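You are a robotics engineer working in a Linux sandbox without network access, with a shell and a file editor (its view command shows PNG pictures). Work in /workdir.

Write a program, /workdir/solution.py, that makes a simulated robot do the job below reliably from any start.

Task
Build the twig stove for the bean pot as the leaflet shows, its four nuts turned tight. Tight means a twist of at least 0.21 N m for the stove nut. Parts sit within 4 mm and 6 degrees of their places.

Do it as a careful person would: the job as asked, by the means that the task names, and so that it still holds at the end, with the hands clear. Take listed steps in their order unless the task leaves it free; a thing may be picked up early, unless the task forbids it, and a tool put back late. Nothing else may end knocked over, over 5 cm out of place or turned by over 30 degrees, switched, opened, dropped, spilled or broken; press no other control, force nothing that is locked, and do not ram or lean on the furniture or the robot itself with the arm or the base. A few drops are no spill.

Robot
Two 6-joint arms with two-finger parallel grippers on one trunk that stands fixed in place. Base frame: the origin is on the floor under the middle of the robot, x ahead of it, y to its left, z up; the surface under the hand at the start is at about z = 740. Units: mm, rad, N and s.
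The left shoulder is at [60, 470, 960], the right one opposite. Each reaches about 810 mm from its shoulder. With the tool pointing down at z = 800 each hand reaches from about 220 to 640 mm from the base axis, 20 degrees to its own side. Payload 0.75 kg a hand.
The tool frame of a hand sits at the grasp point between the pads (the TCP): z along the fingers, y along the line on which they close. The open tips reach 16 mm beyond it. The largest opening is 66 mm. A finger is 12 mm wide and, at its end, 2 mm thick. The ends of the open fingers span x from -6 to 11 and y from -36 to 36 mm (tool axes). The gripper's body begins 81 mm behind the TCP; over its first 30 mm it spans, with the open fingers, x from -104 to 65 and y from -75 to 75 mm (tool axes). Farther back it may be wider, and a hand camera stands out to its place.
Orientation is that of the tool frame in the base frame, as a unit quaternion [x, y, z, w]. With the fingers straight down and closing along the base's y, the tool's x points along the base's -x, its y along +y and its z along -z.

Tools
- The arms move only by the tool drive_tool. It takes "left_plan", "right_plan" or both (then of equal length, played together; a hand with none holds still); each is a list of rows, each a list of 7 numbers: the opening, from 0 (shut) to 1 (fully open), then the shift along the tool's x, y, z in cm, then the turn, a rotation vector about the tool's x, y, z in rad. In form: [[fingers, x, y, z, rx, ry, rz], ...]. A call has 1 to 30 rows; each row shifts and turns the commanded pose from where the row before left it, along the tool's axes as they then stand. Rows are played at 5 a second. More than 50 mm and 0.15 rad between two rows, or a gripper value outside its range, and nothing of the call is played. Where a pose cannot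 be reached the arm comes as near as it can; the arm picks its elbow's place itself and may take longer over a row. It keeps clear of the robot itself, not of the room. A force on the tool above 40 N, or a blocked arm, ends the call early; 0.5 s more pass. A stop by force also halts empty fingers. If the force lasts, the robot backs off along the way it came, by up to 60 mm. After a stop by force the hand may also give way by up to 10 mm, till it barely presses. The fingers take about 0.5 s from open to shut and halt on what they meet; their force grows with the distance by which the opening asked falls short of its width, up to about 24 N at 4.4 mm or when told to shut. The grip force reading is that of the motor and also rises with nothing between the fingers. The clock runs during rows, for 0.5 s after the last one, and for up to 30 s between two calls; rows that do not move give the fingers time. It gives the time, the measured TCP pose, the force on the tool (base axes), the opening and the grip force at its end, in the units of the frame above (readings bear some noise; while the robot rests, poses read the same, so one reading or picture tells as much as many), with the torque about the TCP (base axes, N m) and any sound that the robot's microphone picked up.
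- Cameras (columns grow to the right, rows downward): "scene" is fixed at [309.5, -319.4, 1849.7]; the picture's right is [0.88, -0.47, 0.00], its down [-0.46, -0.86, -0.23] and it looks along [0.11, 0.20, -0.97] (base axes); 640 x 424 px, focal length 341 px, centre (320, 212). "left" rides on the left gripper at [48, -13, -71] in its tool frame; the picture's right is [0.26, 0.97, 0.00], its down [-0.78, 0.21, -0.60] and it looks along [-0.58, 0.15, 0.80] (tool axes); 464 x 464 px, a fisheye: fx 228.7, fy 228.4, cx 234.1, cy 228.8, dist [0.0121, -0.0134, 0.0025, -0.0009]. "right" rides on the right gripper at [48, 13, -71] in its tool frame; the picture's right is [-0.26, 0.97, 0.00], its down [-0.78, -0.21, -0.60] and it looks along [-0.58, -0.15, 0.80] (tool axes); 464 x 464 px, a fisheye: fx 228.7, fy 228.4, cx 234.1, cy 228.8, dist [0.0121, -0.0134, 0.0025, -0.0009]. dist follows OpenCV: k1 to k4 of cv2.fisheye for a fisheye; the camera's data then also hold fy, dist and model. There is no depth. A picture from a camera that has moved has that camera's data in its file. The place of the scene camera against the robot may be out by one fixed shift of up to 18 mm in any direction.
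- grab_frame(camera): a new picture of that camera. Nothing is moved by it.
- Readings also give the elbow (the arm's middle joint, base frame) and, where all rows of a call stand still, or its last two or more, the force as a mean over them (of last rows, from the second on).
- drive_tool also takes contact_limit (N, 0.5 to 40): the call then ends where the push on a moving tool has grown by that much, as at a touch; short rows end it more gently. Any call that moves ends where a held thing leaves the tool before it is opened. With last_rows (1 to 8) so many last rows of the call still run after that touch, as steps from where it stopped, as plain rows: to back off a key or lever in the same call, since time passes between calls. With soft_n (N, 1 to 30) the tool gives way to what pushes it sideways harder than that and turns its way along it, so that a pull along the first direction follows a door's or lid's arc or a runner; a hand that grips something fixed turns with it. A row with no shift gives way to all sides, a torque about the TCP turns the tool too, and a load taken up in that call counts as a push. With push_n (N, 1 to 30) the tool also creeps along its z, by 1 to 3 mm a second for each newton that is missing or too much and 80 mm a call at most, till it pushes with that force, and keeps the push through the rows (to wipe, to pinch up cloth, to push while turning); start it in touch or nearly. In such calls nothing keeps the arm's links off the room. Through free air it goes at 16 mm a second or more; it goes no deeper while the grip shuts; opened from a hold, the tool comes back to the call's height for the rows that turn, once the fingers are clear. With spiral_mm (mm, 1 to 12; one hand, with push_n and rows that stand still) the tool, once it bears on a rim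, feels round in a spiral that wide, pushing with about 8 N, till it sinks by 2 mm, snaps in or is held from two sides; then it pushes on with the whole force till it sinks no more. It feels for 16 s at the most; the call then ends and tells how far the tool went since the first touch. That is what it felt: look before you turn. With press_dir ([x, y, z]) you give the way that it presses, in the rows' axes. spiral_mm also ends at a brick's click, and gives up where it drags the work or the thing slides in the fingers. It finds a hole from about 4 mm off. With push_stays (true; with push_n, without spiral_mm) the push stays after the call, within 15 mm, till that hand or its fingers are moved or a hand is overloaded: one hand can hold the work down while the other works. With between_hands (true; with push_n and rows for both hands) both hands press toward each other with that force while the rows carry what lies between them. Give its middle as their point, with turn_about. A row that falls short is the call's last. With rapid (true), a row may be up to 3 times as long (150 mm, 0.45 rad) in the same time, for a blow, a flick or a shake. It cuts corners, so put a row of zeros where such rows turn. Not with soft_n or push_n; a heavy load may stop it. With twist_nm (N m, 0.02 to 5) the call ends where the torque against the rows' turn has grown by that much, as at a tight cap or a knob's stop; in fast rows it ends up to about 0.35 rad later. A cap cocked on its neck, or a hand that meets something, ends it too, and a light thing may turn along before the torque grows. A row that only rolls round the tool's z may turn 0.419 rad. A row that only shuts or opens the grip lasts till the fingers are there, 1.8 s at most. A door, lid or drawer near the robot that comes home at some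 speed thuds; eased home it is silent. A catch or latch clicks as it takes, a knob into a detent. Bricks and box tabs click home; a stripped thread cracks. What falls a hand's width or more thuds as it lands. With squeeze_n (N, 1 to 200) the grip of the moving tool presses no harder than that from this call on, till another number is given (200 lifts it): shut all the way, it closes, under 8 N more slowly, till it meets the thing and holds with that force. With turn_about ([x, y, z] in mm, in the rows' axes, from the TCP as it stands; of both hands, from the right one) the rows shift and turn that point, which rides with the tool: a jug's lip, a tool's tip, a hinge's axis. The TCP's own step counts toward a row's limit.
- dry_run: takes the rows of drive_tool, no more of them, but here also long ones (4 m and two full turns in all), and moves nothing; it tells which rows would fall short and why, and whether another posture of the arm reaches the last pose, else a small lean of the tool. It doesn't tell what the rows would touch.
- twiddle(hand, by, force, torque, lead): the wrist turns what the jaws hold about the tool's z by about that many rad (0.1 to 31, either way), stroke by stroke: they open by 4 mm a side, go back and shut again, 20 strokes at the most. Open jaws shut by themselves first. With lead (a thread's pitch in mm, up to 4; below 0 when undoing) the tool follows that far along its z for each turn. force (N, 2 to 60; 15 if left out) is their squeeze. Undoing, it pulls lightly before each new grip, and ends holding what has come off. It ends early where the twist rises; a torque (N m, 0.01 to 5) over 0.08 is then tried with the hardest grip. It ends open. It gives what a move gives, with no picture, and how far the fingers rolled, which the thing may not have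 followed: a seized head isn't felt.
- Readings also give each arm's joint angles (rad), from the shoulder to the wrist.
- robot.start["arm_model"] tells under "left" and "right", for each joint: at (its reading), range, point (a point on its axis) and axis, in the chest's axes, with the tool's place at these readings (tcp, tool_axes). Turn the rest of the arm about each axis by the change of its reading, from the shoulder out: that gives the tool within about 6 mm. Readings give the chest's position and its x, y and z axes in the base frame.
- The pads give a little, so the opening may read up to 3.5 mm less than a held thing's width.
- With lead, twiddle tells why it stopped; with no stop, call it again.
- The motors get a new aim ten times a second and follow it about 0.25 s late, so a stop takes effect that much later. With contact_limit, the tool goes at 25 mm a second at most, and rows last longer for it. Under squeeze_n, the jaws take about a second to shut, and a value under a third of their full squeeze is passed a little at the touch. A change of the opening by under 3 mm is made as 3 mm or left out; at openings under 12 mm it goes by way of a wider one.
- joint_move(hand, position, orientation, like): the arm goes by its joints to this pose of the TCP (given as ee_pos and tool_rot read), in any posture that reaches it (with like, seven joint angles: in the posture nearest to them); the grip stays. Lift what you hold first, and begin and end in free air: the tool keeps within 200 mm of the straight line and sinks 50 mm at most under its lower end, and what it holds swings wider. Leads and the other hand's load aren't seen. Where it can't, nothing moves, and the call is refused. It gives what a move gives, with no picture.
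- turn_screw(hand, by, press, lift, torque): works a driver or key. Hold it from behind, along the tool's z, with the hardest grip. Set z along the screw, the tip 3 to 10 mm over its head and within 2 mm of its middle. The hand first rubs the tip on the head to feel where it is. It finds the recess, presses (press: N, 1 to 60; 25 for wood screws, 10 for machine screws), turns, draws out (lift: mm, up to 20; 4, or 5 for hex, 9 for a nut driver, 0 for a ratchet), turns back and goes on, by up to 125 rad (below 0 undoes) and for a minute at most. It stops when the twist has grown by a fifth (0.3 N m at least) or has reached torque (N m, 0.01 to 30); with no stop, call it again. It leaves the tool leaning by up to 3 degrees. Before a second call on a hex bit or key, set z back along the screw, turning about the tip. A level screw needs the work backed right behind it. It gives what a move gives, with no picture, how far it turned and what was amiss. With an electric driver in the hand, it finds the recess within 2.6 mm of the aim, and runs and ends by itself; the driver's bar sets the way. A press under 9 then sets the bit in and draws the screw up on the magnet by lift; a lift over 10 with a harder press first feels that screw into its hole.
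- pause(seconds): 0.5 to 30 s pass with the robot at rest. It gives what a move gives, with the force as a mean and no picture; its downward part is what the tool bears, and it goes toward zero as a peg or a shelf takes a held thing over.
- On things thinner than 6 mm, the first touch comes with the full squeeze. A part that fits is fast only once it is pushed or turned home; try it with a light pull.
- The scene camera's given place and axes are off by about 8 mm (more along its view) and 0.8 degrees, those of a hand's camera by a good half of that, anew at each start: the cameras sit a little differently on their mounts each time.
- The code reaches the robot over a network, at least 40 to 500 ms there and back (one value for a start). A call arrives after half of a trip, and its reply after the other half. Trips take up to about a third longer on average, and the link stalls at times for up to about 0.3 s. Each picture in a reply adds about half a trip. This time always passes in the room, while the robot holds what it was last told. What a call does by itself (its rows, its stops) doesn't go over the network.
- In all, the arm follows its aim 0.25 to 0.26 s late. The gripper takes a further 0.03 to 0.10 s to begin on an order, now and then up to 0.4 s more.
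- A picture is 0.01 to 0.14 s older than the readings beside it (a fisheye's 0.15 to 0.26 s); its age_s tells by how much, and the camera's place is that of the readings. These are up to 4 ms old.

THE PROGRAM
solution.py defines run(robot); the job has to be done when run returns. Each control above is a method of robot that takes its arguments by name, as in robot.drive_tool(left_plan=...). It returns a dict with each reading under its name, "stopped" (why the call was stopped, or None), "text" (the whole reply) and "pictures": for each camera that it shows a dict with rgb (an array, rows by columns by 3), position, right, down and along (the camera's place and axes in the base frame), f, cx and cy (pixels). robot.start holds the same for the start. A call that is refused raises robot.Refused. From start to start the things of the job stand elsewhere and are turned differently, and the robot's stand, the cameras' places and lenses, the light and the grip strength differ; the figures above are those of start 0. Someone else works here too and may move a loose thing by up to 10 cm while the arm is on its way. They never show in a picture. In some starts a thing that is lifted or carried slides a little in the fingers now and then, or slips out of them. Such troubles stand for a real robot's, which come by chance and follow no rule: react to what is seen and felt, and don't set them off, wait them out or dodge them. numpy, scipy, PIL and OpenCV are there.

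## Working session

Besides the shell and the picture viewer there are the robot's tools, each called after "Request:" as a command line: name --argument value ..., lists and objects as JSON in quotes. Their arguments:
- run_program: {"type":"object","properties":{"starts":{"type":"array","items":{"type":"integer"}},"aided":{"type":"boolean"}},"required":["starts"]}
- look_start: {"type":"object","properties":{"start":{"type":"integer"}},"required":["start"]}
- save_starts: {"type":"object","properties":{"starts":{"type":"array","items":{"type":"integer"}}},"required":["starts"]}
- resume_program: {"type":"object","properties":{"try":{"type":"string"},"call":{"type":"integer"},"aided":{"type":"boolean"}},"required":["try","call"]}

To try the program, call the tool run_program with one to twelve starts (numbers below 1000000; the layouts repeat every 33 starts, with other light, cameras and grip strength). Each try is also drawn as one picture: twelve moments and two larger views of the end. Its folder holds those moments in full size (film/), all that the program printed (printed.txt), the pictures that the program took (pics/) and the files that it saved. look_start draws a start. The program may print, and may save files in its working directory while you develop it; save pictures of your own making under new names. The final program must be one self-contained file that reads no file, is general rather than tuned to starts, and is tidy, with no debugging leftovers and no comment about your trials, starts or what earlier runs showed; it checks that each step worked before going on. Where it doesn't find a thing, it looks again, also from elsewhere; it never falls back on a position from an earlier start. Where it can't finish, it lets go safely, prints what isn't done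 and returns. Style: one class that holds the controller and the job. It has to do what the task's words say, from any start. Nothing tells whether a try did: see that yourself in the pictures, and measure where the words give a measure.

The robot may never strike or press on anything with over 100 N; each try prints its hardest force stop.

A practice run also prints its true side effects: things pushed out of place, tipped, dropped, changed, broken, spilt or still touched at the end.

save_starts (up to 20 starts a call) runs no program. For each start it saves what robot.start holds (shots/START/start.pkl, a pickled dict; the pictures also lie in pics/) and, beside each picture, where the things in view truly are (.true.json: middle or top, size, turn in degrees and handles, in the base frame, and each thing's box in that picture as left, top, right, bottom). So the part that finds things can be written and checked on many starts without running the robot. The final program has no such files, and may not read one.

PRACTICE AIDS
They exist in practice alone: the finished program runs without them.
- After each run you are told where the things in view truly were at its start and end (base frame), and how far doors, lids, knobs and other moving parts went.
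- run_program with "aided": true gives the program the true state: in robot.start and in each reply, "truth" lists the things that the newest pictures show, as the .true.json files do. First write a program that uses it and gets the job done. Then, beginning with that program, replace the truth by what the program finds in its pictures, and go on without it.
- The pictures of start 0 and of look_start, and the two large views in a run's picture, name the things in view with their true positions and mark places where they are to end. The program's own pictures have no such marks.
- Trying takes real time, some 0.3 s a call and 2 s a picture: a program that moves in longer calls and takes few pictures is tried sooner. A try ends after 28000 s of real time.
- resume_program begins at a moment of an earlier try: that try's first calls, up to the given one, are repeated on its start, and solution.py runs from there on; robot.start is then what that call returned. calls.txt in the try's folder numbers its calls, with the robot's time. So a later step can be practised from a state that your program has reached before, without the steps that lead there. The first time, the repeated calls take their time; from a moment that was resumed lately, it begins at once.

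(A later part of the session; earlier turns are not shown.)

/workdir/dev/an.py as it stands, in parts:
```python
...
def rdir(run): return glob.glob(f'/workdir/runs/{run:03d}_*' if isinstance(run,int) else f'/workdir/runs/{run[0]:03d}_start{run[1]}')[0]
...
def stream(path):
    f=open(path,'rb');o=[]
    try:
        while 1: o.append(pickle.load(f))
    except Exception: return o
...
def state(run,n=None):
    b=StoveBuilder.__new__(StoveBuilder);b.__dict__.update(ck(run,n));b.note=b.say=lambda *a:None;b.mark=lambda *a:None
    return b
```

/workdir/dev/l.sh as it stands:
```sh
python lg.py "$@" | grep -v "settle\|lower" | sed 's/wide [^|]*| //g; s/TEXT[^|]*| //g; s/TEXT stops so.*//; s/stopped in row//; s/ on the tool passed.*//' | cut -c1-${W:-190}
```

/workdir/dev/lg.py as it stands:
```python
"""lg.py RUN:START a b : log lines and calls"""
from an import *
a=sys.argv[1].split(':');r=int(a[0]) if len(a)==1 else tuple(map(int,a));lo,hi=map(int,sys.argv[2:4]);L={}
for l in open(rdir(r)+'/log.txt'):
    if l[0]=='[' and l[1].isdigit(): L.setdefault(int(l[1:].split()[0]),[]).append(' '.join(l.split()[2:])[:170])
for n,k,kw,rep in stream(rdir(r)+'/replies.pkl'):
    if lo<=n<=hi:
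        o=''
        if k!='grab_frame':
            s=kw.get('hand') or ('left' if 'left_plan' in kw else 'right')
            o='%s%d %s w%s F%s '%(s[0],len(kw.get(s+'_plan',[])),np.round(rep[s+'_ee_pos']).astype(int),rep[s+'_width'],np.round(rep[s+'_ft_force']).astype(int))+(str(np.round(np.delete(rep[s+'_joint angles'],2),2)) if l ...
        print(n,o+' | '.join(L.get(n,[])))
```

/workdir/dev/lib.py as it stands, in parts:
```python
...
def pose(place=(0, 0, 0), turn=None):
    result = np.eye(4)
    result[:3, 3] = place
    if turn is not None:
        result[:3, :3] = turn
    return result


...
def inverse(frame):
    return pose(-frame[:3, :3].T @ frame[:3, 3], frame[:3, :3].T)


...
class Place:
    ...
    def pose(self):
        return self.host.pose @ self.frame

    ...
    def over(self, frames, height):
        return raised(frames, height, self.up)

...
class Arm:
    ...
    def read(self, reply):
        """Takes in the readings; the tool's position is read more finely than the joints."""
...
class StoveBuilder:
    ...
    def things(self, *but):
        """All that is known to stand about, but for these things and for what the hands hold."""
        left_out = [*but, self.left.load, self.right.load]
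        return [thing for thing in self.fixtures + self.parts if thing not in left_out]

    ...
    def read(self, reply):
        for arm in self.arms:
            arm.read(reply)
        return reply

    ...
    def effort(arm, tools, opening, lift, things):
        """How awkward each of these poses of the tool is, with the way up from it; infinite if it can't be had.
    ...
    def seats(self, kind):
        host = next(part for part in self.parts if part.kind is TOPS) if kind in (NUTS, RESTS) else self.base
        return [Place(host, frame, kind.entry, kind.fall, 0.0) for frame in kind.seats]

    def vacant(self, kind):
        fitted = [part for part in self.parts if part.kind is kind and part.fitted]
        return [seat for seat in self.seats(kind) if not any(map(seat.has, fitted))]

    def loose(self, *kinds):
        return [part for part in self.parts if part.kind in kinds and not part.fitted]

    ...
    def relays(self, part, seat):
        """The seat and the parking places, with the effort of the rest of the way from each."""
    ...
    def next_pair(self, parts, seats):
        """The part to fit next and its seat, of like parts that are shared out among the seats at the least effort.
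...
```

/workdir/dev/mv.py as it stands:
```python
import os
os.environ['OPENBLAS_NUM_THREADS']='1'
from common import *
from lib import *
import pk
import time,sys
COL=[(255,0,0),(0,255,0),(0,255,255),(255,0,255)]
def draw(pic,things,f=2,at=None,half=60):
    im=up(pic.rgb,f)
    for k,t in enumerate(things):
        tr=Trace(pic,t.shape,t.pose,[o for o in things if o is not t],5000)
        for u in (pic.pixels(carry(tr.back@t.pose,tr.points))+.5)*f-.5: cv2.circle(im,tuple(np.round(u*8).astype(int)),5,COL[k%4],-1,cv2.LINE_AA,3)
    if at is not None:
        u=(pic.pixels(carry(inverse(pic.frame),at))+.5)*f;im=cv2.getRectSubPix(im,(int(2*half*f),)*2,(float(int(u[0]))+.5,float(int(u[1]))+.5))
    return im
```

```bash
cd /workdir/dev; W=230 sh l.sh 63:124 1076 1199 | grep -v "^[0-9]* [lr][0-9]* \[.*\] *$" | cut -c1-250; cat > /tmp/e.py <<'E'
from an import *
r=(63,115);b=state(r,490);reps={n:rep for n,k,kw,rep in stream(rdir(r)+'/replies.pkl')}
arm=b.left;part=arm.load
print(arm.hold)
m=[x for x in stream(rdir(r)+'/marks.pkl') if x[0]==540][0]
print(arm.mount@m[2])
arm.hold=arm.mount@m[2];b.read(reps[549])
p,seat=b.next_pair(b.loose(NUTS),b.vacant(NUTS))
for pl in b.relays(p,seat)+b.seats(NUTS):
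    tools=pl.over(pl.pose,pl.fall)@NUTS.folds@inverse(arm.hold)
    if pl.pose[2,2]>.5: print(pl.pose[:3,3].round(),pl.pose[2,2].round(2),b.effort(arm,tools,36,10,b.things()).min())
print(len(NUTS.poises),[x[2,2] for x in NUTS.poises],len(NUTS.stances))
E
timeout 300 python - < /tmp/e.py
```

```text
1083 drift 0.72 2362.31 4.58 [-3.2 0.3 0.6 -0.3 -0. -0.2]
1086 drift 0.72 714.0 3.93 [-2.3 3.1 -0.3 -0.2 0.2 0.3] | * base 0.64 2215.15 [-0.1 0.3 0.3 0.2 -0.3 0.1] | put 11.7 4.0
1090 hold 57.2 0.71 250 0.66 [ 1.5 -0. -13.8 0.9 -10.1 -1.1] | drift 0.69 2518.81 5.56 [-1.5 -1.5 1. 0.2 -0.2 0.2]
1092 hold 57.2 0.82 249 0.06 [ 1.4 -0. -13.7 0.9 -10.2 -1.1] | drift 0.68 2509.75 13.84 [-0.9 -0.9 3. 0.5 -0.4 0.1]
1100 hold 57.4 0.76 373 30.32 [ 0.5 -0.1 -11.2 0.9 -11.9 -1. ] | drift 0.66 2458.95 25.25 [-1.1 -1. 3.3 0.5 -0.6 0. ] | in 0 5.71 1.42 [0.36 0.98 0.36] | * inserted twig bar 0 5.71 1.42
1103 again twig bar 0.73 262.0 3.2 [-4.3 -1.1 2.3 -0.5 1.3 -0.6] | * move twig bar 3.28 right 1
1106 again twig bar 0.74 260.0 15.1 [ 5.7 -2.5 -4.4 -4. -1.5 0.1]
1110 r1 [ 345 -412  790] w57.2 F[-5 -1  1] gripped 57.2 57.4 0.0 26.9
1112 hold 57.2 0.8 367 3.53 [ 0. -0. 0.7 -0.4 -8.7 -0.4] | put 1.0 1
1116 hold 57.2 0.64 340 37.29 [ 1.4 0. 2.9 0. 21.2 -0. ] | drift 0.82 1012.76 4.56 [-4.7 2.4 0.9 0.2 0.1 0.2] | SETBACK the twig bar has slid in the fingers
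1124 drift 0.72 2355.96 4.39 [-3.5 0.3 0.5 -0.3 0. -0.1]
1127 drift 0.75 744.0 3.39 [-2.2 3.5 -0.5 -0.1 0.2 0.2] | * base 0.65 2191.77 [ 0.1 0.1 0. -0. -0.1 0. ] | put 3.65 0.0
1131 hold 57.2 0.61 334 7.56 [ 0.5 0.1 4.3 0. 22. 0. ] | drift 0.69 2745.99 5.31 [-1.8 -0.5 1.2 0.3 0.1 0.1]
1133 hold 57.2 0.62 327 1.3 [ 0.2 0. 4.7 0. 22.2 0. ] | drift 0.68 2669.97 2.34 [-2.7 -0.8 0. 0.1 0.2 0.2]
1140 hold 57.2 0.65 285 1.01 [ 0.2 -0.1 4.8 0.1 22.2 0.1] | drift 0.64 2590.08 7.22 [-1.8 -0.3 0. 0.1 0.1 0.1] | in 0 8.23 0.85 [ 0.03 -0. -0.76]
1145 hold 57.2 0.7 263 3.48 [ 0.7 -0.1 4.1 0.2 22.6 0.1] | drift 0.62 2507.36 15.95 [-1.9 0. 0.8 0.3 0.1 0. ] | down 0 0.36 0.91 [ 0.37 -0.65 0.19] | * inserted twig bar 0 0.36 0.91
1148 again twig bar 0.58 262.0 10.94 [-2.9 7.5 2.1 -3.3 0.2 -0.3] | * move twig bar 3.79 right 1
1151 again twig bar 0.73 270.0 29.53 [-1.8 -7.2 -0.9 -7.6 2.3 -0. ]
1155 r1 [ 334 -415  793] w57.2 F[4 1 6] gripped 57.2 57.4 0.0 27.1
1157 hold 57.2 0.77 246 6.31 [-0.6 -0. 4.2 -0.4 5.6 0.4] | put 2.13 1
1161 hold 57.2 0.7 294 47.95 [ 2.2 0. 4.6 -0.4 12.1 0.4] | drift 0.0 0.0 0.0 [0. 0. 0. 0. 0. 0.] | drift 0.82 582.4 0.9 [-1.5 0.2 0.2 0. -0.1 0.1]
1164 hold 57.2 0.93 258 9.44 [ -9.5 -1.9 -3.2 -4.1 -19.8 -1.1] | drift 0.34 505.98 3.7 [-4.5 0.6 -0.5 0.1 0.5 -0.3] | SETBACK the stove is not where it was
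1172 drift 0.71 2205.76 2.36 [-3.7 0.1 0.2 -0.2 0.1 -0.2]
1175 drift 0.71 706.0 4.2 [-2.2 3.7 -0.3 -0.2 0.2 0.3] | * base 0.63 2325.83 [-0.3 0.7 0.2 -0. -0. -0.3] | put 4.15 0.0
1179 hold 57.2 0.8 261 5.56 [ -0.8 0.1 -17.8 -2.4 -39. 0.1] | drift 0.62 2239.97 7.43 [-1.6 -1.3 2.4 0.3 -0.5 0.2] | SETBACK the twig bar has slid in the fingers
1182 r0 [ 332 -405  861] w57.2 F[ 0  0 -6] put inf None | SETBACK the twig bar can't be put down as it is held
1185 r0 [ 331 -404  899] w57.2 F[-1  0 -5] put inf None | SETBACK the twig bar can't be put down as it is held
1188 r0 [ 330 -404  938] w57.2 F[-1  0 -5] put inf None | SETBACK the twig bar can't be put down as it is held
1191 r0 [ 330 -404  975] w57.2 F[ 0 -1 -5] put inf None | SETBACK the twig bar can't be put down as it is held | put inf None | SETBACK the twig bar can't be put down as it is held
1197 r1 [ 330 -405  792] w66.1 F[0 0 3] TEXT heard: thud / stops so far: 2, the hardest at 41 N
[[-0.72  0.7   0.01  3.6 ]
 [ 0.7   0.72  0.    0.12]
 [-0.01  0.01 -1.   21.99]
 [ 0.    0.    0.    1.  ]]
[[-0.72  0.69  0.08  2.92]
 [ 0.69  0.72 -0.01  0.29]
 [-0.06  0.05 -1.   21.8 ]
 [ 0.    0.    0.    1.  ]]
[ 362. -135.  874.] 1.0 inf
[ 362. -135.  874.] 1.0 inf
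[358.  15. 874.] 1.0 0.006893150840868849
[ 512. -131.  874.] 1.0 inf
[508.  19. 874.] 1.0 inf
8 [np.float64(6.123233995736766e-17), np.float64(6.123233995736766e-17), np.float64(6.123233995736766e-17), np.float64(6.123233995736766e-17), np.float64(6.123233995736766e-17), np.float64(6.123233995736766e-17), np.float64(6.123233995736766e-17), np.float64(6.123233995736766e-17)] 98
```

```bash
cd /workdir/dev; wc -l src/*.py; cat src/i_handle.py
```

```text
   124 src/a_head.py
   207 src/b_shape.py
   203 src/c_parts.py
   308 src/d_vision.py
   179 src/d_wsearch.py
   234 src/e_arm.py
    59 src/f_calib.py
   265 src/g_robot.py
   112 src/h_find.py
   167 src/h_plan.py
   329 src/i_handle.py
   203 src/j_job.py
  2390 total
    # ---- taking and putting

    def find_again(self, arm, part):
        """Measures the pose of a loose part anew from close by.

        Sheets show edge on and are easily mistaken. The grate also fits when it is out by one bar.
        """
        picture = self.look(arm)
        if part.kind in SHEETS:
            match = self.locate(picture, part, part.pose, doubt((3, 2, 2.5), (1.5, 0.5, 1)))
        else:
            spread = doubt((4, 4, 2), (1.5, 1.5, 5) if part.kind.small else (1, 1, 2), inverse(part.pose) @ pose(part.middle))
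            match = self.locate(picture, part, part.pose, spread, part.pose)
            if part.kind is GRATES:
                match = max((self.locate(picture, part, match.pose @ pose(Y * bars * BAR_PITCH), spread / 4)
                             for bars in (-1, 1, 0)), key=merit)
        self.note('again', part.kind.name, match.share, match.length, match.surprise, show(inverse(part.pose) @ match.pose)) #DEV
        if match.share < 0.46 - 0.01 * self.setbacks:
            raise Setback(f"the {part.kind.name} is not where it was")
        part.pose = match.pose

    def check_hold(self, arm, picture, turn=5):
        """Measures how the hand holds its load, unless it is hidden; it may slide and turn (degrees) between the pads."""
        part, pinch = arm.load, arm.grip @ pose(PINCH)
        loose, edge_on = part.kind is TOPS, part.kind in SHEETS and picture.arm is arm
        slips = [to_change(pose(-PINCH) @ arm.hold @ pinch) * [1, 0, 1, loose, 1, loose]]
        slips += [slips[0] - np.r_[depth * Z, 0 * Z] for depth in (12, 25, 40) if depth < part.shape.middle[2]]
        slips += [np.r_[0 * Y, angle * DEG * Y] for angle in (-40, -20, 0, 20, 40) if self.setbacks]
        guesses = [arm.tool @ pose(PINCH) @ from_change(slip) @ inverse(pinch) for slip in slips]
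        shift = 0.7 if edge_on else (2.5, 0.4, 2.5) if picture.arm is arm else 3
        spread = doubt(shift, (4, 5, 3) if loose else (0.7, turn, 0.7), pinch)
        match = self.locate(picture, part, guesses[0], spread, *guesses * (self.setbacks > 0 or not edge_on))
        if part.kind.small:
            unmoved = self.locate(picture, part, part.pose, spread / 16)
            match = unmoved if unmoved.share > match.share - 0.05 else match
        self.note('hold', arm.width, match.share, int(match.length), match.surprise, show(pose(-PINCH) @ inverse(arm.tool) @ match.pose @ pinch)) #DEV
        if match.length < 100:
            return
        if match.share < 0.3:
            raise Setback(f"the {part.kind.name} does not sit in the hand as it did")
        part.pose, arm.hold = match.pose, inverse(arm.tool) @ match.pose

    def check_vents(self, arm, picture):
        """Checks that the sheet in this hand has its vents at the edge that is taken for its top."""
        part = arm.load
        seen = right_way_up([picture], part.kind, part.pose, self.screens(picture, part))
        if seen is not part.pose:
            part.pose, arm.hold, arm.grip = seen, inverse(arm.tool) @ seen, inverse(seen) @ part.pose @ arm.grip
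            raise Setback(f"the {part.kind.name} is upside down")

    def sight(self, picture, place):
        """The pose of the place as the picture shows it, by its host or, if that is hidden, by the board."""
        for mark in (place.host, self.board):
            match = self.drift(picture, mark)
            if match.length > 300 and match.share > 0.4:
                return match.pose @ inverse(mark.pose) @ place.pose
            if match.length > 300 and mark is not self.board:
                raise Setback("the stove is not where it was")
        return place.pose

    def inspect(self, arm, part, place):
        """Checks that the part is in its place; gives the place's pose as the arm sees it, and the part's offset."""
        picture, play = self.look(arm), 3.5 * (part.kind is NUTS)
        frame = self.sight(picture, place)
        spread = doubt((1.5, 1.5, 1.5 + play / 2), 3 if part.kind.small else 0.5, pose(part.shape.middle))
        match = Fit([picture], part.shape, frame @ pose(play * Z), spread, self.screens(picture, part)).best()
        self.mark(picture, part.shape, match) #DEV
        self.say('seated', part.kind.name, match.share, match.surprise, show(inverse(frame) @ match.pose)) #DEV
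        if not place.bears_out(match):
            raise Setback(f"the {part.kind.name} is not where it was put")
        return frame, carry(inverse(frame), match.pose[:3, 3])

    def grasp(self, arm, tool, width, name, extra=0.0):
        """Comes down to this pose of the tool, and shuts the fingers on a thing of this width, or up to `extra` more."""
        self.settle(arm, backed(tool, 20), PINCH, (2.5, 2.5, 5))
        self.settle(arm, tool, PINCH, (1.5, 1.5, 2))
        self.set_fingers(arm, 0)
        self.note('gripped', arm.width, width, extra, self.robot.last[arm.side + '_finger_force']) #DEV
        if not -3.5 < arm.width - width < 2.5 + extra or arm.width < 0.6:
            raise Setback(f"the fingers did not get the {name}")

    def prise(self, arm, part, skew):
        """Raises a slab that is pinched askew about its foot, till it lies along the fingers."""
        grip = inverse(part.pose @ skew.seeming()) @ arm.tool
        tools = [part.pose @ skew.seeming(share) @ grip for share in np.linspace(0, 1, 7)]
        self.play(arm, self.pace(arm, arm.solve(pose(arm.trim) @ tools), 5), rest=1)
        self.note('prised', arm.width, arm.force) #DEV
        part.pose = part.pose @ skew.rise(1)

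    def take(self, arm, part, tool, width, skew):
        """Grips the part at this pose of the tool and lifts it clear."""
        grip, extra = inverse(part.pose) @ tool, skew.extra() if skew else 0
        self.travel(arm, backed(tool, 33 if part.kind in SLABS else 28), min(width + extra + 2 * part.kind.gape, 66))
        self.find_again(arm, part)
        if far_apart(tool, part.pose @ grip):
            raise Setback(f"the {part.kind.name} has moved")
        self.grasp(arm, part.pose @ grip, width, part.kind.name, 1.5 * extra)
        if skew:
            self.prise(arm, part, skew)
            grip = inverse(skew.rise(1)) @ skew.seeming(1) @ inverse(skew.seeming()) @ grip
        arm.load, arm.grip, arm.hold = part, grip, inverse(arm.tool) @ part.pose
        self.slide(arm, raised(arm.tool, self.depth(part) + 12), 6, rest=1)
        self.check_hold(arm, self.look(arm))

    def watch(self, arm, place):
        """Takes the other hand to where it sees the face of a sheet that this one is about to lower into its place."""
        watcher, target = self.other(arm), place.over(place.pose, place.entry)[:3, 3]
        bulk = [Thing(thing.shape, raised(thing.pose, rise)) for thing in arm.bulk() for rise in (40, -40, -120)]
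        cost, tool = self.viewpoint(watcher, target, 230, 45 * DEG, arm.bulk()[:3], self.things() + bulk, [], 930,
                                    place.pose[:3, 1])
        self.say('watch', cost, tool is not None and carry(inverse(place.pose) @ tool, watcher.mount[:3, 3]).round()) #DEV
        if cost < 6:
            self.swing(watcher, watcher.target)
            self.fly(watcher, tool, 66)

    def aim(self, arm, place, fold, turn=2):
        """The tool's pose that has the load in its place, by a fresh look. A troublesome load is laid aside by feel."""
        if not self.other(arm).parked:
            self.look(arm) #DEV
            picture = self.steady(self.look(self.other(arm)), place.host)
            self.check_hold(arm, picture, turn)
            self.check_vents(arm, picture)
            return place.pose @ fold @ inverse(arm.hold)
        picture = self.look(arm)
        if place.entry or self.setbacks < 3:
            self.check_hold(arm, picture, turn)
        return self.sight(picture, place) @ fold @ inverse(arm.hold)

    @staticmethod
    def astray(arm, place, tool):
        """How far the load's foot is above its place, at the most, and how far it is beside it."""
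        (x0, y0, z0), (x1, y1, _) = arm.load.shape.bounds
        foot = carry(arm.hold, [(0, 0, 0)] if arm.load.kind.round else list(itertools.product((x0, x1), (y0, y1), [z0])))
        misses = carry(arm.tool, foot) - carry(tool, foot)
        return (misses @ place.up).max(), norm(np.cross(misses, place.up)).max()

    def lower(self, arm, place, tool, start, end):
        """Lowers the load from one height over its place to another; if it meets something, rubs it round on that."""
        def offset():
            return carry(arm.tool, arm.hold[:3, 3]) - carry(tool, arm.hold[:3, 3])

        for wanted in np.arange(start - 3, end - 9, -3):
            self.slide(arm, place.over(tool, wanted))
            height = offset() @ place.up
            self.note('lower', wanted, -offset(), arm.force) #DEV
            if height < end + 1.5:
                return
            if height < wanted + 6:
                arm.trim = np.clip(arm.trim + 0.5 * (height * place.up - offset()), -9, 9)
                continue
            if place.entry:
                self.rub(arm, place.over(tool, height - 6))
            if not end + 1.5 < offset() @ place.up < height - 3.5:
                return

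    def rub(self, arm, tool):
        """Moves round this pose of the tool in a spiral."""
        shares = np.linspace(0, 1, 28)
        spiral = np.interp(shares, (0, 0.75, 1), (1, 4, 0)) * np.exp(7j * np.pi * shares)
        shifts = np.c_[spiral.real, spiral.imag, 0 * shares] + arm.trim
        self.play(arm, [arm.solve(arm.leaned(pose(shift) @ tool)) for shift in shifts], rest=1)
        self.note('rubbed', (tool - arm.tool)[:3, 3], arm.force) #DEV

    def insert(self, arm, place, fold):
        """Brings the load down into its place: first a little way in, and if it got there, all the way."""
        planned, entered = inverse(arm.hold), 0.9 * place.entry - 2
        tool = self.aim(arm, place, fold, 5)
        for attempt in range(5):
            if far_apart(planned, inverse(arm.hold)):
                raise Setback(f"the {arm.load.kind.name} has slid in the fingers")
            self.settle(arm, place.over(tool, place.entry + 8), arm.hold[:3, 3], (1.2, 1.2, 4))
            tool = self.aim(arm, place, fold, 5 if attempt else 2)
            self.lower(arm, place, tool, place.entry + 8, max(entered - 6 - place.entry / 25, place.fall))
            tool = self.aim(arm, place, fold)
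            height, aside = self.astray(arm, place, tool)
            self.note('in', attempt, height, aside, rotation_vector(tool @ inverse(arm.tool)) / DEG) #DEV
            if place.fall + 2.5 < height < entered and aside < (5.5 + attempt / 2 if arm.load.kind in SHEETS else 9):
                self.slide(arm, place.over(tool, min(place.fall + 9, height)), 5)
                self.lower(arm, place, tool, min(place.fall + 9, height), place.fall)
                tool = self.aim(arm, place, fold)
                height, aside = self.astray(arm, place, tool)
                self.note('down', attempt, height, aside, rotation_vector(tool @ inverse(arm.tool)) / DEG) #DEV
            if height < place.fall + (4 + place.entry / 25 if place.entry else 11) and aside < 9:
                self.say('inserted', arm.load.kind.name, attempt, height, aside) #DEV
                return
        raise Setback(f"the {arm.load.kind.name} does not go into its place")

    def withdraw(self, arm):
        self.play(arm, self.pace(arm, arm.rise(arm.target, arm.tool_at(arm.target)[2, 3] + 38), 8), rest=1)

    def let_go(self, arm):
        """Opens the fingers a little, if they are shut, and draws them up; if their backs are wedged, they narrow first."""
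        arm.load = None
        if not arm.opening:
            self.set_fingers(arm, min(max(arm.width + 11, 14), 66))
        if arm.width < arm.opening - 3:
            self.note('wedged', arm.width) #DEV
            self.set_fingers(arm, max(arm.width - 3.2, 5))
        self.withdraw(arm)

    def best_place(self, arm, places):
        """The best of these places, and the load's fold there; it is let go higher if the fingers lack room."""
        folds, least, best = arm.load.kind.folds, np.inf, None
        for extra, place in itertools.product((0, 4, 8, 16, 30, 45), places):
            onward = min(place.onward, 60) + 1.5 * extra
            if onward < least and extra <= (max(place.entry / 2 - place.fall, 0) if place.entry else 8):
                place = Place(place.host, place.frame, place.entry, place.fall + extra)
                tools = place.over(place.pose, place.fall) @ folds @ inverse(arm.hold)
                efforts = self.effort(arm, tools, min(arm.width + 10, 66), place.entry + 10 - place.fall, self.things())
                if efforts.min() + onward < least:
                    least, best = efforts.min() + onward, (place, folds[efforts.argmin()])
        self.note('put', least, best and best[0].fall) #DEV
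        if not best:
            raise Setback(f"the {arm.load.kind.name} can't be put down as it is held")
        return best

    def put(self, arm, places):
        """Puts the load in the best of these places, and checks that it stays there."""
        part, (place, fold) = arm.load, self.best_place(arm, places)
        self.travel(arm, place.over(place.pose, place.entry + 14) @ fold @ inverse(arm.hold))
        self.checkpoint('hover') #DEV
        self.note('joints', arm.joints) #DEV
        if part.kind in SHEETS and place.host is self.base:
            self.watch(arm, place)
        self.insert(arm, place, fold)
        self.let_go(arm)
        part.pose = place.pose
        if place.host is self.board:
            self.find_again(arm, part)
        else:
            self.inspect(arm, part, place)

    def move(self, part, places):
        """Takes the part, unless a hand has it already, and puts it in the best of these places."""
        self.in_work, arm = part, self.holder(part)
        if arm is None:
            effort, arm, *grip = self.first_move(part, places)
            self.say('move', part.kind.name, effort, arm.side, len(places), '' if not grip[2] else ('skew', round(grip[2].angle / DEG), show(grip[2].quarter)[4])) #DEV
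            if np.isinf(effort):
                raise Setback(f"no hand can take the {part.kind.name} to its place")
            self.take(arm, part, *grip)
        self.put(arm, places)

    def nudge(self, part, point, way):
        """Pushes at the part with shut fingers, from this point on by this way."""
        starts = (pose(point) @ spins(24)[:, None] @ [leaning(tilt) for tilt in range(-40, 41, 10)]).reshape(-1, 4, 4)
        efforts = np.array([self.effort(arm, starts.copy(), 0, 40, self.things(part))
                            + self.effort(arm, pose(way) @ starts, 0, 40, self.things(part)) for arm in self.arms])
        side, best = np.unravel_index(efforts.argmin(), efforts.shape)
        self.say('nudge', efforts.min(), side) #DEV
        if np.isinf(efforts.min()):
            raise Setback(f"no hand can push the {part.kind.name}")
        arm, tool = self.arms[side], starts[best]
        self.travel(arm, raised(tool, 30), 0)
        self.settle(arm, tool, PINCH, (3, 3, 2))
        self.settle(arm, pose(way) @ tool, PINCH, (3, 3, 3), stride=4)
        self.withdraw(arm)

    # ---- turning the nuts

    def stroke(self, seat):
        """The arm and the tool's poses for the best clockwise stroke about the stud of this seat."""
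        options = []
        for arm, grip in itertools.product(self.arms, NUTS.grips[NUTS.grips[:, 2, 2] < -0.6]):
            tools = seat.over(seat.pose, 2) @ spins(36)[::-1] @ grip
            efforts = self.effort(arm, tools.copy(), 42, 25, self.things(*self.loose(NUTS)))
            for count in (4, 6, 8, 10, 12, 15, 20, 29):
                arcs = (np.arange(36)[:, None] + np.arange(count)) % 36
                arc = arcs[efforts[arcs].max(1).argmin()]
                options.append((efforts[arc].max() + 3 * (1 + grip[2, 2]) + 15 / count, arm, tools[arc]))
        effort, arm, tools = min(options, key=lambda option: option[0])
        self.say('stroke', effort, arm.side, len(tools), np.arccos(-tools[0, 2, 2]) / DEG) #DEV
        if np.isinf(effort):
            raise Setback("no hand can turn the nut")
        return arm, tools

    def roll(self, arm, tools, opening, stride, **options):
        """Sets the fingers and takes the tool through these poses; tells whether a limit of twist ended that."""
        arm.opening = opening
        path = self.pace(arm, [arm.target, *arm.solve(pose(arm.trim) @ tools)], stride)
        stopped = self.play(arm, [arm.target, *path], **options)
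        if not opening and not 20 < arm.width < 31:
            raise Setback("the fingers did not get the nut on its stud")
        return stopped

    def wrench(self, arm, tools):
        """Turns on in small steps, till the fingers have slipped over a corner of the nut if that is fast.

        Gives the greatest twist beyond that of the wrist's own friction.
        """
        steps, twists = between(tools[0], tools[3], np.linspace(0, 1.5, 10)), []
        self.roll(arm, steps[:2], 42, 30, rest=3)
        idle = max(arm.twist, 0)
        for step in steps[2:, None]:
            self.roll(arm, step, 0, 30, rest=2)
            twists.append(arm.twist - idle)
        self.say('wrench', arm.side, idle, np.array(twists), arm.width, self.robot.last[arm.side + '_finger_force']) #DEV
        return max(twists)

    def tighten(self, nut, seat):
        """Turns the nut down in quick strokes till it bites, and then wrenches it tight."""
        arm, tools = self.stroke(seat)
        self.travel(arm, seat.over(tools[0], 25), 42)
        frame, offset = self.inspect(arm, nut, seat)
        tools = frame @ pose(offset * [1, 1, 0]) @ inverse(seat.pose) @ tools
        self.settle(arm, tools[0], PINCH, (2, 2, 2))
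        down = offset[2] < 1.5
        for _ in range(int(36 * (max(offset[2], 0) + 1.5) / (len(tools) - 1)) + 8):
            if down:
                twist, done = self.wrench(arm, tools), 3
                if twist > TIGHT + 0.04 - 0.02 * min(self.setbacks, 6):
                    self.let_go(arm)
                    if self.inspect(arm, nut, seat)[1][2] > 3 + self.setbacks / 4:
                        raise Setback("the nut binds before it is down")
                    if twist < TIGHT:
                        print(f"Not sure to be tight: the fingers slip on a nut at {twist:.2f} N m.")
                    return
                down = twist > 0.6 * TIGHT
            else:
                down = self.roll(arm, tools, 0, 105, rapid=True, twist_nm=TIGHT + 0.04)
                done = norm(arm.solve(tools) - arm.joints).argmin()
                self.note('stroked', down, done, arm.width, arm.twist) #DEV
                if down:
                    self.swing(arm, arm.target)
            self.roll(arm, tools[done::-1], 42, 125, rapid=True)
            miss = carry(tools[0], PINCH) - carry(arm.tool, PINCH)
            self.note('    back', miss) #DEV
            arm.trim = np.clip(arm.trim + 0.3 * miss, -9, 9)
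        raise Setback("the nut does not get tight")
```

```bash
cd /workdir/dev; cat src/h_plan.py src/j_job.py
```

```text
    # ---- planning

    @staticmethod
    def effort(arm, tools, opening, lift, things):
        """How awkward each of these poses of the tool is, with the way up from it; infinite if it can't be had.

        Poses that leave the fingertips too little room are raised a little, in place.
        """
        leeway = np.min([arm.leeway(arm.solve(raised(tools, height))) for height in (0, lift)], 0)
        balls = Hand(opening).balls(arm.sign)
        margins = np.outer(np.minimum(0.06 * (17 - balls[:, 2]), 7), (0, 0, 0, 1))
        gaps = np.full(len(tools), -10.0)
        reached = (leeway > -0.01) & (tools[:, 2, 2] < -0.25)
        gaps[reached] = clearance(tools[reached], balls + margins, things, 8.0)
        rises = np.where(gaps > -3.5, np.clip(2 - gaps, 0, 4.5), 0)
        tools[:, 2, 3] += rises
        gaps[rises > 0] = clearance(tools[rises > 0], balls + margins, things, 8.0)
        able = gaps > -6
        cramped = able & (gaps < 0.3)
        able[cramped] = clearance(tools[cramped], balls + 0.35 * margins, things, 8.0) > -1
        efforts = (40 * np.maximum(0.25 - leeway, 0) ** 2 + (10 - 100 * leeway) * (leeway < 0.07)
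                   + 0.03 * (8 - gaps) ** 2 + 3 * cramped + 0.2 * rises + 2 * (1 + tools[:, 2, 2]) + 8 * tools[:, 2, 1] ** 2)
        return np.where(able, efforts, np.inf)

    def grip_efforts(self, part, frame, gape, lift, shunned, for_good=False):
        """The efforts and the tool's poses for the part at this pose, by arm, fold and grip.

        Unless it is to stay there for good, the shoulder has to be strong enough to lift it.
        """
        kind, things = part.kind, self.things(part) + list(shunned)
        tools = np.array([kind.squared(frame) @ kind.folds[:, None] @ kind.grips] * 2)
        efforts = np.zeros(tools.shape[:3])
        for (side, arm), width in itertools.product(enumerate(self.arms), np.unique(kind.widths)):
            chosen = np.broadcast_to(kind.widths == width, efforts.shape[1:])
            some = tools[side, chosen]
            overload = np.maximum(arm.overload(arm.solve(some), kind.weight, frame[:3, 3]) + 0.07, 0)
            efforts[side, chosen] = (self.effort(arm, some, min(width + 2 * gape, 66), lift, things)
                                     + (10 if for_good else 600) * overload ** 2)
            tools[side, chosen] = some
        return efforts + kind.strains, tools

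    def taking(self, part, *shunned):
        """The efforts and the tool's poses for taking the part from where it is."""
        return self.grip_efforts(part, part.pose, part.kind.gape, self.depth(part) + 15, shunned)

    def prising(self, part, skew):
        """The efforts and the tool's poses for pinching a slab askew and raising it till it lies along the fingers.

        On the way, the fingers are taken to overlap, so that nothing else can be between them.
        """
        efforts, tools = self.grip_efforts(part, part.pose @ skew.seeming(), part.kind.gape + skew.extra() / 2, 28, ())
        for share in (0, 0.5, 1):
            efforts += self.grip_efforts(part, part.pose @ skew.seeming(share), -4, 40, ())[0] / 3
        heights = (inverse(skew.quarter) @ part.kind.folds[:, None] @ part.kind.grips @ pose(PINCH))[..., 2, 3]
        return np.where(heights > skew.corner[2] - 18, efforts + 10 * skew.angle ** 2, np.inf), tools

    def putting(self, part, place, *shunned):
        """The efforts of putting the part there, by arm and grip."""
        frame, lift = raised(place.pose, place.fall), place.entry + 10 - place.fall
        return self.grip_efforts(part, frame, 5, lift, shunned, place.host is not self.board)[0].min(1)

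    def depth(self, part):
        """How far the part has to be lifted to be clear of what is around it."""
        heights = np.arange(5, 125, 5)
        gaps = clearance(poses(np.outer(heights, Z), np.eye(3)) @ part.pose, part.shape.balls, self.things(part))
        return heights[np.argmax(gaps > 4.5)]

    def seats(self, kind):
        host = next(part for part in self.parts if part.kind is TOPS) if kind in (NUTS, RESTS) else self.base
        return [Place(host, frame, kind.entry, kind.fall, 0.0) for frame in kind.seats]

    def vacant(self, kind):
        fitted = [part for part in self.parts if part.kind is kind and part.fitted]
        return [seat for seat in self.seats(kind) if not any(map(seat.has, fitted))]

    def loose(self, *kinds):
        return [part for part in self.parts if part.kind in kinds and not part.fitted]

    def holder(self, part):
        return next((arm for arm in self.arms if arm.load is part), None)

    def free_spots(self, part, things):
        """Some poses on the board, in its frame, with room for the part and the fingers."""
        spots = grid(-260, 160, -424, 424, 4)
        places = carry(self.board.pose, spots)
        empty = clearance(poses(places, np.eye(3)), np.array([(0, 0, 6, 0.0), (0, 0, 15, 0)]), things, 5.0) > 3
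        borne = (np.abs(spots[:, :2]) + (44 if part.kind is GRATES else 24) <= BOARD.bounds[1, :2]).all(1)
        around, found = grid(-120, 120, -120, 120, 4), []
        for poise in part.kind.poises:
            local = carry(inverse(poise), around + carry(poise, part.shape.middle))
            needed = norm(local - np.clip(local, *part.shape.bounds)) < (16 if part.kind.small else 8)
            free = borne & (cv2.erode(np.uint8(empty).reshape(106, -1), np.uint8(needed).reshape(61, 61)).ravel() > 0)
            handy = [(250, 90, TABLE), (250, -90, TABLE), (400, -200, TABLE), (380, 200, TABLE), part.middle]
            chosen = {norm(places[free] - point).argmin() for point in handy if free.any()}
            found += [pose(spots[free][index]) @ poise for index in chosen]
        return found

    def parkings(self, part, *shunned):
        """The places where the part can be left for the other hand, or for another grip."""
        kind, things = part.kind, self.things(part) + list(shunned)
        slots = self.seats(kind) + self.seats(FRONTS) * (kind is WALLS) if kind is self.step is not NUTS else []
        racks = kind.racks + [rack @ inverse(quarter) for rack in WALLS.racks + FRONTS.racks
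                              for quarter in quarters(WALL)[1:] if kind in SHEETS and part.pose[2, 2] < 0.98]
        places = ([Place(self.board, rack, 0 if kind in (PANS, GRATES, TOPS) else 18) for rack in racks]
                  + [Place(slot.host, slot.frame, kind.entry, kind.fall) for slot in slots]
                  + [Place(self.board, spot) for spot in self.free_spots(part, things)])
        others = [thing.middle for thing in things if thing.kind in (kind, *SHEETS)]
        return [place for place in places
                if not place.has(part) and clearance(place.pose[None], part.shape.balls, things)[0] > -2
                and all(norm((other - carry(place.pose, part.shape.middle)) * [1, 1, 0.5]) > 12 for other in others)]

    def relays(self, part, seat):
        """The seat and the parking places, with the effort of the rest of the way from each."""
        places = [seat] + self.parkings(part)
        efforts = np.array([self.putting(part, place).ravel() for place in places])
        links = (efforts[:, None] + efforts).min(2) + RELAY_EFFORT
        onward = np.array([place.onward for place in places])
        for _ in range(3):
            onward = np.minimum(onward, (links + onward).min(1))
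        for place, effort in zip(places, onward):
            place.onward = effort
        return places

    def next_pair(self, parts, seats):
        """The part to fit next and its seat, of like parts that are shared out among the seats at the least effort.

        The easiest goes first, unless another would be hemmed in later on.
        """
        for part, seat in itertools.product(parts, seats):
            if seat.has(part):
                return part, seat

        def joined(take, put):
            return min((take + put).min(), min(take.min(), 15) + min(put.min(), 15) + RELAY_EFFORT)

        def rank(pair):
            seat, part = seats[pair[0]], parts[pair[1]]
            others = [Thing(part.shape, other.pose) for other in seats if other is not seat]
            later = joined(self.taking(part, *others)[0].min(1), self.putting(part, seat, *others))
            return part is not self.in_work, 3 * efforts[pair] - 2 * later

        takes = [self.taking(part)[0].min(1) for part in parts]
        puts = [self.putting(parts[0], seat) for seat in seats]
        efforts = np.array([[joined(take, put) for take in takes] for put in puts])
        row, column = min(zip(*linear_sum_assignment(efforts)), key=rank)
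        return parts[column], seats[row]

    def first_move(self, part, places):
        """The effort, the arm, its pose, and its grip's width and skew for the best way by one of these places.

        A slab that has fallen over may be pinched askew, and any edge of a brick will do as its top.
        """
        kind, ways, options = part.kind, [(part.pose, None)], []
        onward = np.min([self.putting(part, place) + place.onward for place in places], 0)[:, None]
        onward += self.setbacks * self.random.random(onward.shape)
        if kind in SLABS and abs(part.pose[2, 1]) > 0.1:
            angles = -np.sign(part.pose[2, 1]) * np.arange(0, 61, 10) * DEG
            ways = [(part.pose @ quarter, Skew(BRICK, pose(), angle)) if kind is BRICKS
                    else (part.pose, Skew(part.shape, quarter, angle))
                    for quarter in quarters(part.shape) for angle in angles]
        for part.pose, skew in ways:
            efforts, tools = self.prising(part, skew) if skew else self.taking(part)
            best = side, _, grip = np.unravel_index((efforts + onward).argmin(), efforts.shape)
            options.append((part.pose, (efforts + onward)[best], self.arms[side], tools[best], kind.widths[grip], skew))
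        part.pose, *plan = min(options, key=lambda option: option[1])
        return plan


    # ---- getting the base within reach

    def dragged(self, pinch, step, count):
        """The base's poses while this point of it is dragged by so many steps; it swerves like a trailer."""
        frames = [self.base.pose]
        for _ in range(count):
            point, centre = carry(frames[-1], [pinch, -18 * X]) * [1, 1, 0]
            swerve = np.cross(point - centre, step) / (98 ** 2 + norm(point - centre) ** 2)
            frames.append(pose(point + step) @ turned(swerve) @ pose(-point) @ frames[-1])
        return np.array(frames[1:])

    def remoteness(self, frame):
        """By how much a base at this pose is too far ahead, and too far for the left arm to carry the top there."""
        return np.maximum([max(frame[0, 3] - 445, (frame @ BARS.seats[0])[0, 3] - 430),
                           norm((frame[:3, 3] - self.left.shoulder)[:2]) - 648], 0)

    def haul(self):
        """The best way to drag the base within reach: its poses on the way, the arm, the tool's pose, its shift,
        and the grip's width. None if there is little to gain."""
        things = self.things(*self.stove(), *self.loose(NUTS, RESTS, BARS))
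        options = []
        for (holds, width), angle in itertools.product(BASE_GRIPS, range(80, 181, 10)):
            step = 10 * rotation(Z * angle * DEG)[:, 0]
            frames = self.dragged(carry(holds[0], PINCH), step, 18)
            borne = carry_all(inverse(self.board.pose) @ frames, FEET)[..., 0].min(1) > BOARD.bounds[0, 0] + 5
            able = np.cumprod(borne & (clearance(frames, BASE.balls, things) > 6))
            for count in np.flatnonzero(able) + 1:
                gain = (self.remoteness(self.base.pose) - self.remoteness(frames[count - 1])) @ (1, 3)
                swerve = norm(rotation_vector(frames[count - 1] @ inverse(self.base.pose)))
                if gain > 25:
                    options.append((count + 20 * swerve - gain, frames[:count], holds, count * step, width))
        for _, frames, holds, way, width in sorted(options, key=lambda option: option[0])[:150]:
            tools = np.array([self.base.pose @ holds] * 2)
            efforts = np.array([self.effort(arm, pose(way) @ some, width + 18, 28, things)
                                + self.effort(arm, some, width + 18, 28, things + self.stove())
                                + 25 * (1 - np.abs(some[:, :3, 1] @ unit(way)))
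                                + np.abs(np.cross(some[:, :3, 3] - arm.shoulder, unit(way))[:, 2]) / 100
                                for arm, some in zip(self.arms, tools)])
            side, grip = np.unravel_index(efforts.argmin(), efforts.shape)
            if efforts.min() < 14:
                self.say('haul', way.round(), efforts.min(), side, carry(holds[0], PINCH).round(), show(frames[-1])[[0, 1, 5]]) #DEV
                return frames, self.arms[side], tools[side, grip], way, width
        return None

    def set_aside(self, part, *shunned):
        """Puts the part clear of the shunned things; best upright, and off the middle, where parts change hands."""
        places = self.parkings(part, *shunned)
        for place in places:
            place.onward = (self.putting(part, place, *shunned).min() + 3 * (1 - place.pose[2, 2])
                            + 3 * (abs(place.pose[1, 3]) < 165))
        self.move(part, places)

    def make_room(self, frames):
        """Sets aside the small parts that the base would run into on its way, or that the stove would hem in."""
        sweep = [Thing(STOVE, frame) for frame in frames[::-3]]
        for part in self.loose(NUTS, RESTS, BARS):
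            gap = clearance(part.pose[None], part.shape.balls, sweep, 100.0)[0]
            if (self.holder(part) or gap < 14 * (len(frames) > 1)
                    or gap < 100 and self.taking(part, sweep[0])[0].min() > self.taking(part)[0].min() + 3):
                self.set_aside(part, *sweep)

    def drag(self, arm, tool, way, width):
        """Takes the base at this pose of the tool, and shifts the tool by this way."""
        self.in_work, grip = self.base, inverse(self.base.pose) @ tool
        self.travel(arm, raised(tool, 28), width + 18)
        self.grasp(arm, self.sight(self.look(arm), Place(self.base, grip)), width, "base")
        start, gone = arm.tool, np.zeros(3)
        strain = 0.09 * np.sign(arm.solve(pose(way) @ start) - arm.joints) * np.eye(6)[0]
        self.play(arm, self.pace(arm, [arm.target, arm.target + strain], 12))
        for share in np.minimum(np.arange(13, norm(way) + 50, 13) / norm(way), 1):
            goal = arm.solve(pose(share * way) @ start) + arm.target - arm.joints
            self.play(arm, self.pace(arm, [arm.target, np.clip(goal, arm.joints - 0.16, arm.joints + 0.16)], 8))
            step = (arm.tool - start)[:3, 3] * [1, 1, 0] - gone
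            self.shift_stove(self.dragged(carry(grip, PINCH), step, 1)[0] @ inverse(self.base.pose))
            gone += step
            self.note('drawn', (arm.tool - start)[:3, 3], arm.width, (arm.target - arm.joints)[:3]) #DEV
            if (way - gone) @ unit(way) < 4:
                break
        self.play(arm, self.pace(arm, [arm.target, arm.joints], 12))
        self.let_go(arm)
        self.find_stove()
        self.in_work = None

    def arrange(self):
        """Gets the base within reach, and clears the room around it.

        Where the ash pan or the grate would bar its way, the base stays until they are in it.
        """
        for _ in range(3):
            frames, *pull = self.haul() or [[self.base.pose]]
            if self.step is PANS and self.remoteness(frames[-1])[1] > 15:
                return
            self.make_room(frames)
            if not pull:
                return
            self.drag(*pull)

    # ---- the job

    def fit_next(self):
        """Fits one more part of the present step."""
        kind = self.step
        if not self.loose(kind):
            self.search([kind] * len(self.vacant(kind)), [], 4)
        if not self.loose(kind):
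            raise Setback(f"no {kind.name} was found")
        part, seat = self.next_pair(self.loose(kind), self.vacant(kind))
        self.in_work = part
        for _ in range(4):
            if not seat.has(part):
                direct = not self.holder(part) and self.first_move(part, [seat])[0] < 1.5 * RELAY_EFFORT
                self.move(part, [seat] if direct else self.relays(part, seat))
        if not seat.has(part):
            raise Setback(f"the {kind.name} gets no nearer to its place")
        if kind is NUTS:
            self.checkpoint('nut on') #DEV
            self.tighten(part, seat)
        part.pose, part.fitted, self.in_work = seat.pose, True, None
        self.checkpoint('fitted ' + kind.name) #DEV

    def right_bricks(self):
        """Looks into the stove before it is closed, and pushes back a brick that has come to lean inward."""
        pictures = [self.steady(picture, self.base) for picture in self.view(carry(self.base.pose, 90 * Z), 190, (), 8)]
        for brick in [part for part in self.parts if part.kind is BRICKS]:
            outward = unit((brick.pose - self.base.pose)[:3, 3] * [1, 1, 0])
            tipped = brick.pose @ turned(18 * DEG * np.cross(outward, Z) @ brick.pose[:3, :3])
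            plumb, askew = (Fit(pictures, BRICK, guess, doubt(1.5, (2, 0.5, 0.5)), self.things(brick)).best()
                            for guess in (brick.pose, tipped))
            self.say('brick', plumb.share, plumb.length, askew.share, askew.length, np.arcsin(-askew.pose[:3, 2] @ outward) / DEG) #DEV
            if askew.share > max(plumb.share + 0.08, 0.6) and askew.pose[:3, 2] @ outward < -0.15:
                self.nudge(brick, carry(self.base.pose, 102 * Z), 35 * outward)
                raise Setback("a fire brick leaned inward")

    def recover(self):
        """Gets the hands free after a setback, and looks where the work is now."""
        for arm in self.arms:
            if not arm.parked:
                self.play(arm, self.pace(arm, [arm.target, arm.joints], 12), rest=2)
                seats = self.seats(self.step) if arm.load and arm.load.kind is self.step else []
                if arm.load and arm.width > 0.6 and not any(seat.guides(arm.load) for seat in seats):
                    self.withdraw(arm)
                else:
                    self.let_go(arm)
                self.swing(arm, arm.target)
        work = self.in_work
        if work and self.off_stove(work) < 60:
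            self.find_stove()
        if work in self.parts and not self.holder(work):
            self.find_part(work)

    def persist(self, action, tries):
        """Does a piece of the job, afresh after each setback; tells whether it came off."""
        for self.setbacks in range(tries):
            try:
                if self.setbacks:
                    self.recover()
                action()
                return True
            except (Setback, self.robot.Refused) as setback:
                self.note('SETBACK', setback) #DEV
                print(f"Setback: {setback}")
        return False

    def finish(self):
        """Puts down what a hand may still hold, and takes both hands clear."""
        self.in_work = None
        for arm in self.arms:
            if arm.load and not self.setbacks:
                self.put(arm, [Place(place.host, place.frame, place.entry, place.fall, 0.0)
                               for place in self.parkings(arm.load)])
            elif arm.load:
                tools = np.array([raised(arm.tool, -drop) for drop in range(0, 400, 2)])
                self.slide(arm, tools[np.argmax(clearance(tools, arm.balls(), self.things()) < 2)], 6)
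                self.let_go(arm)
            self.park(arm)

    def build(self):
        """Does the whole job, and prints how it ended."""
        undone = [kind for kind in STEPS for _ in kind.seats]
        if self.persist(self.get_bearings, 3):
            self.checkpoint('searched') #DEV
            undone = self.assemble(undone)
        self.persist(self.finish, 4)
        print(f"Not fitted: {', '.join(kind.name for kind in undone)}." if undone else "The stove is built.")

    def assemble(self, kinds):
        """Fits such parts in turn, till one fails; gives the kinds of those that are left."""
        for index, self.step in enumerate(kinds):
            if self.step in (PANS, BRICKS) and len(self.vacant(BRICKS)) == 3:
                if not self.persist(self.arrange, 8):
                    self.persist(self.recover, 2)
                    self.persist(self.finish, 3)
                self.checkpoint('drawn') #DEV
            if self.step is TOPS and not self.persist(self.right_bricks, 5):
                print("Not sure to be upright: a fire brick.")
            if not self.persist(self.fit_next, 10):
                return kinds[index:]
        return []


def run(robot):
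    StoveBuilder(robot).build()
```

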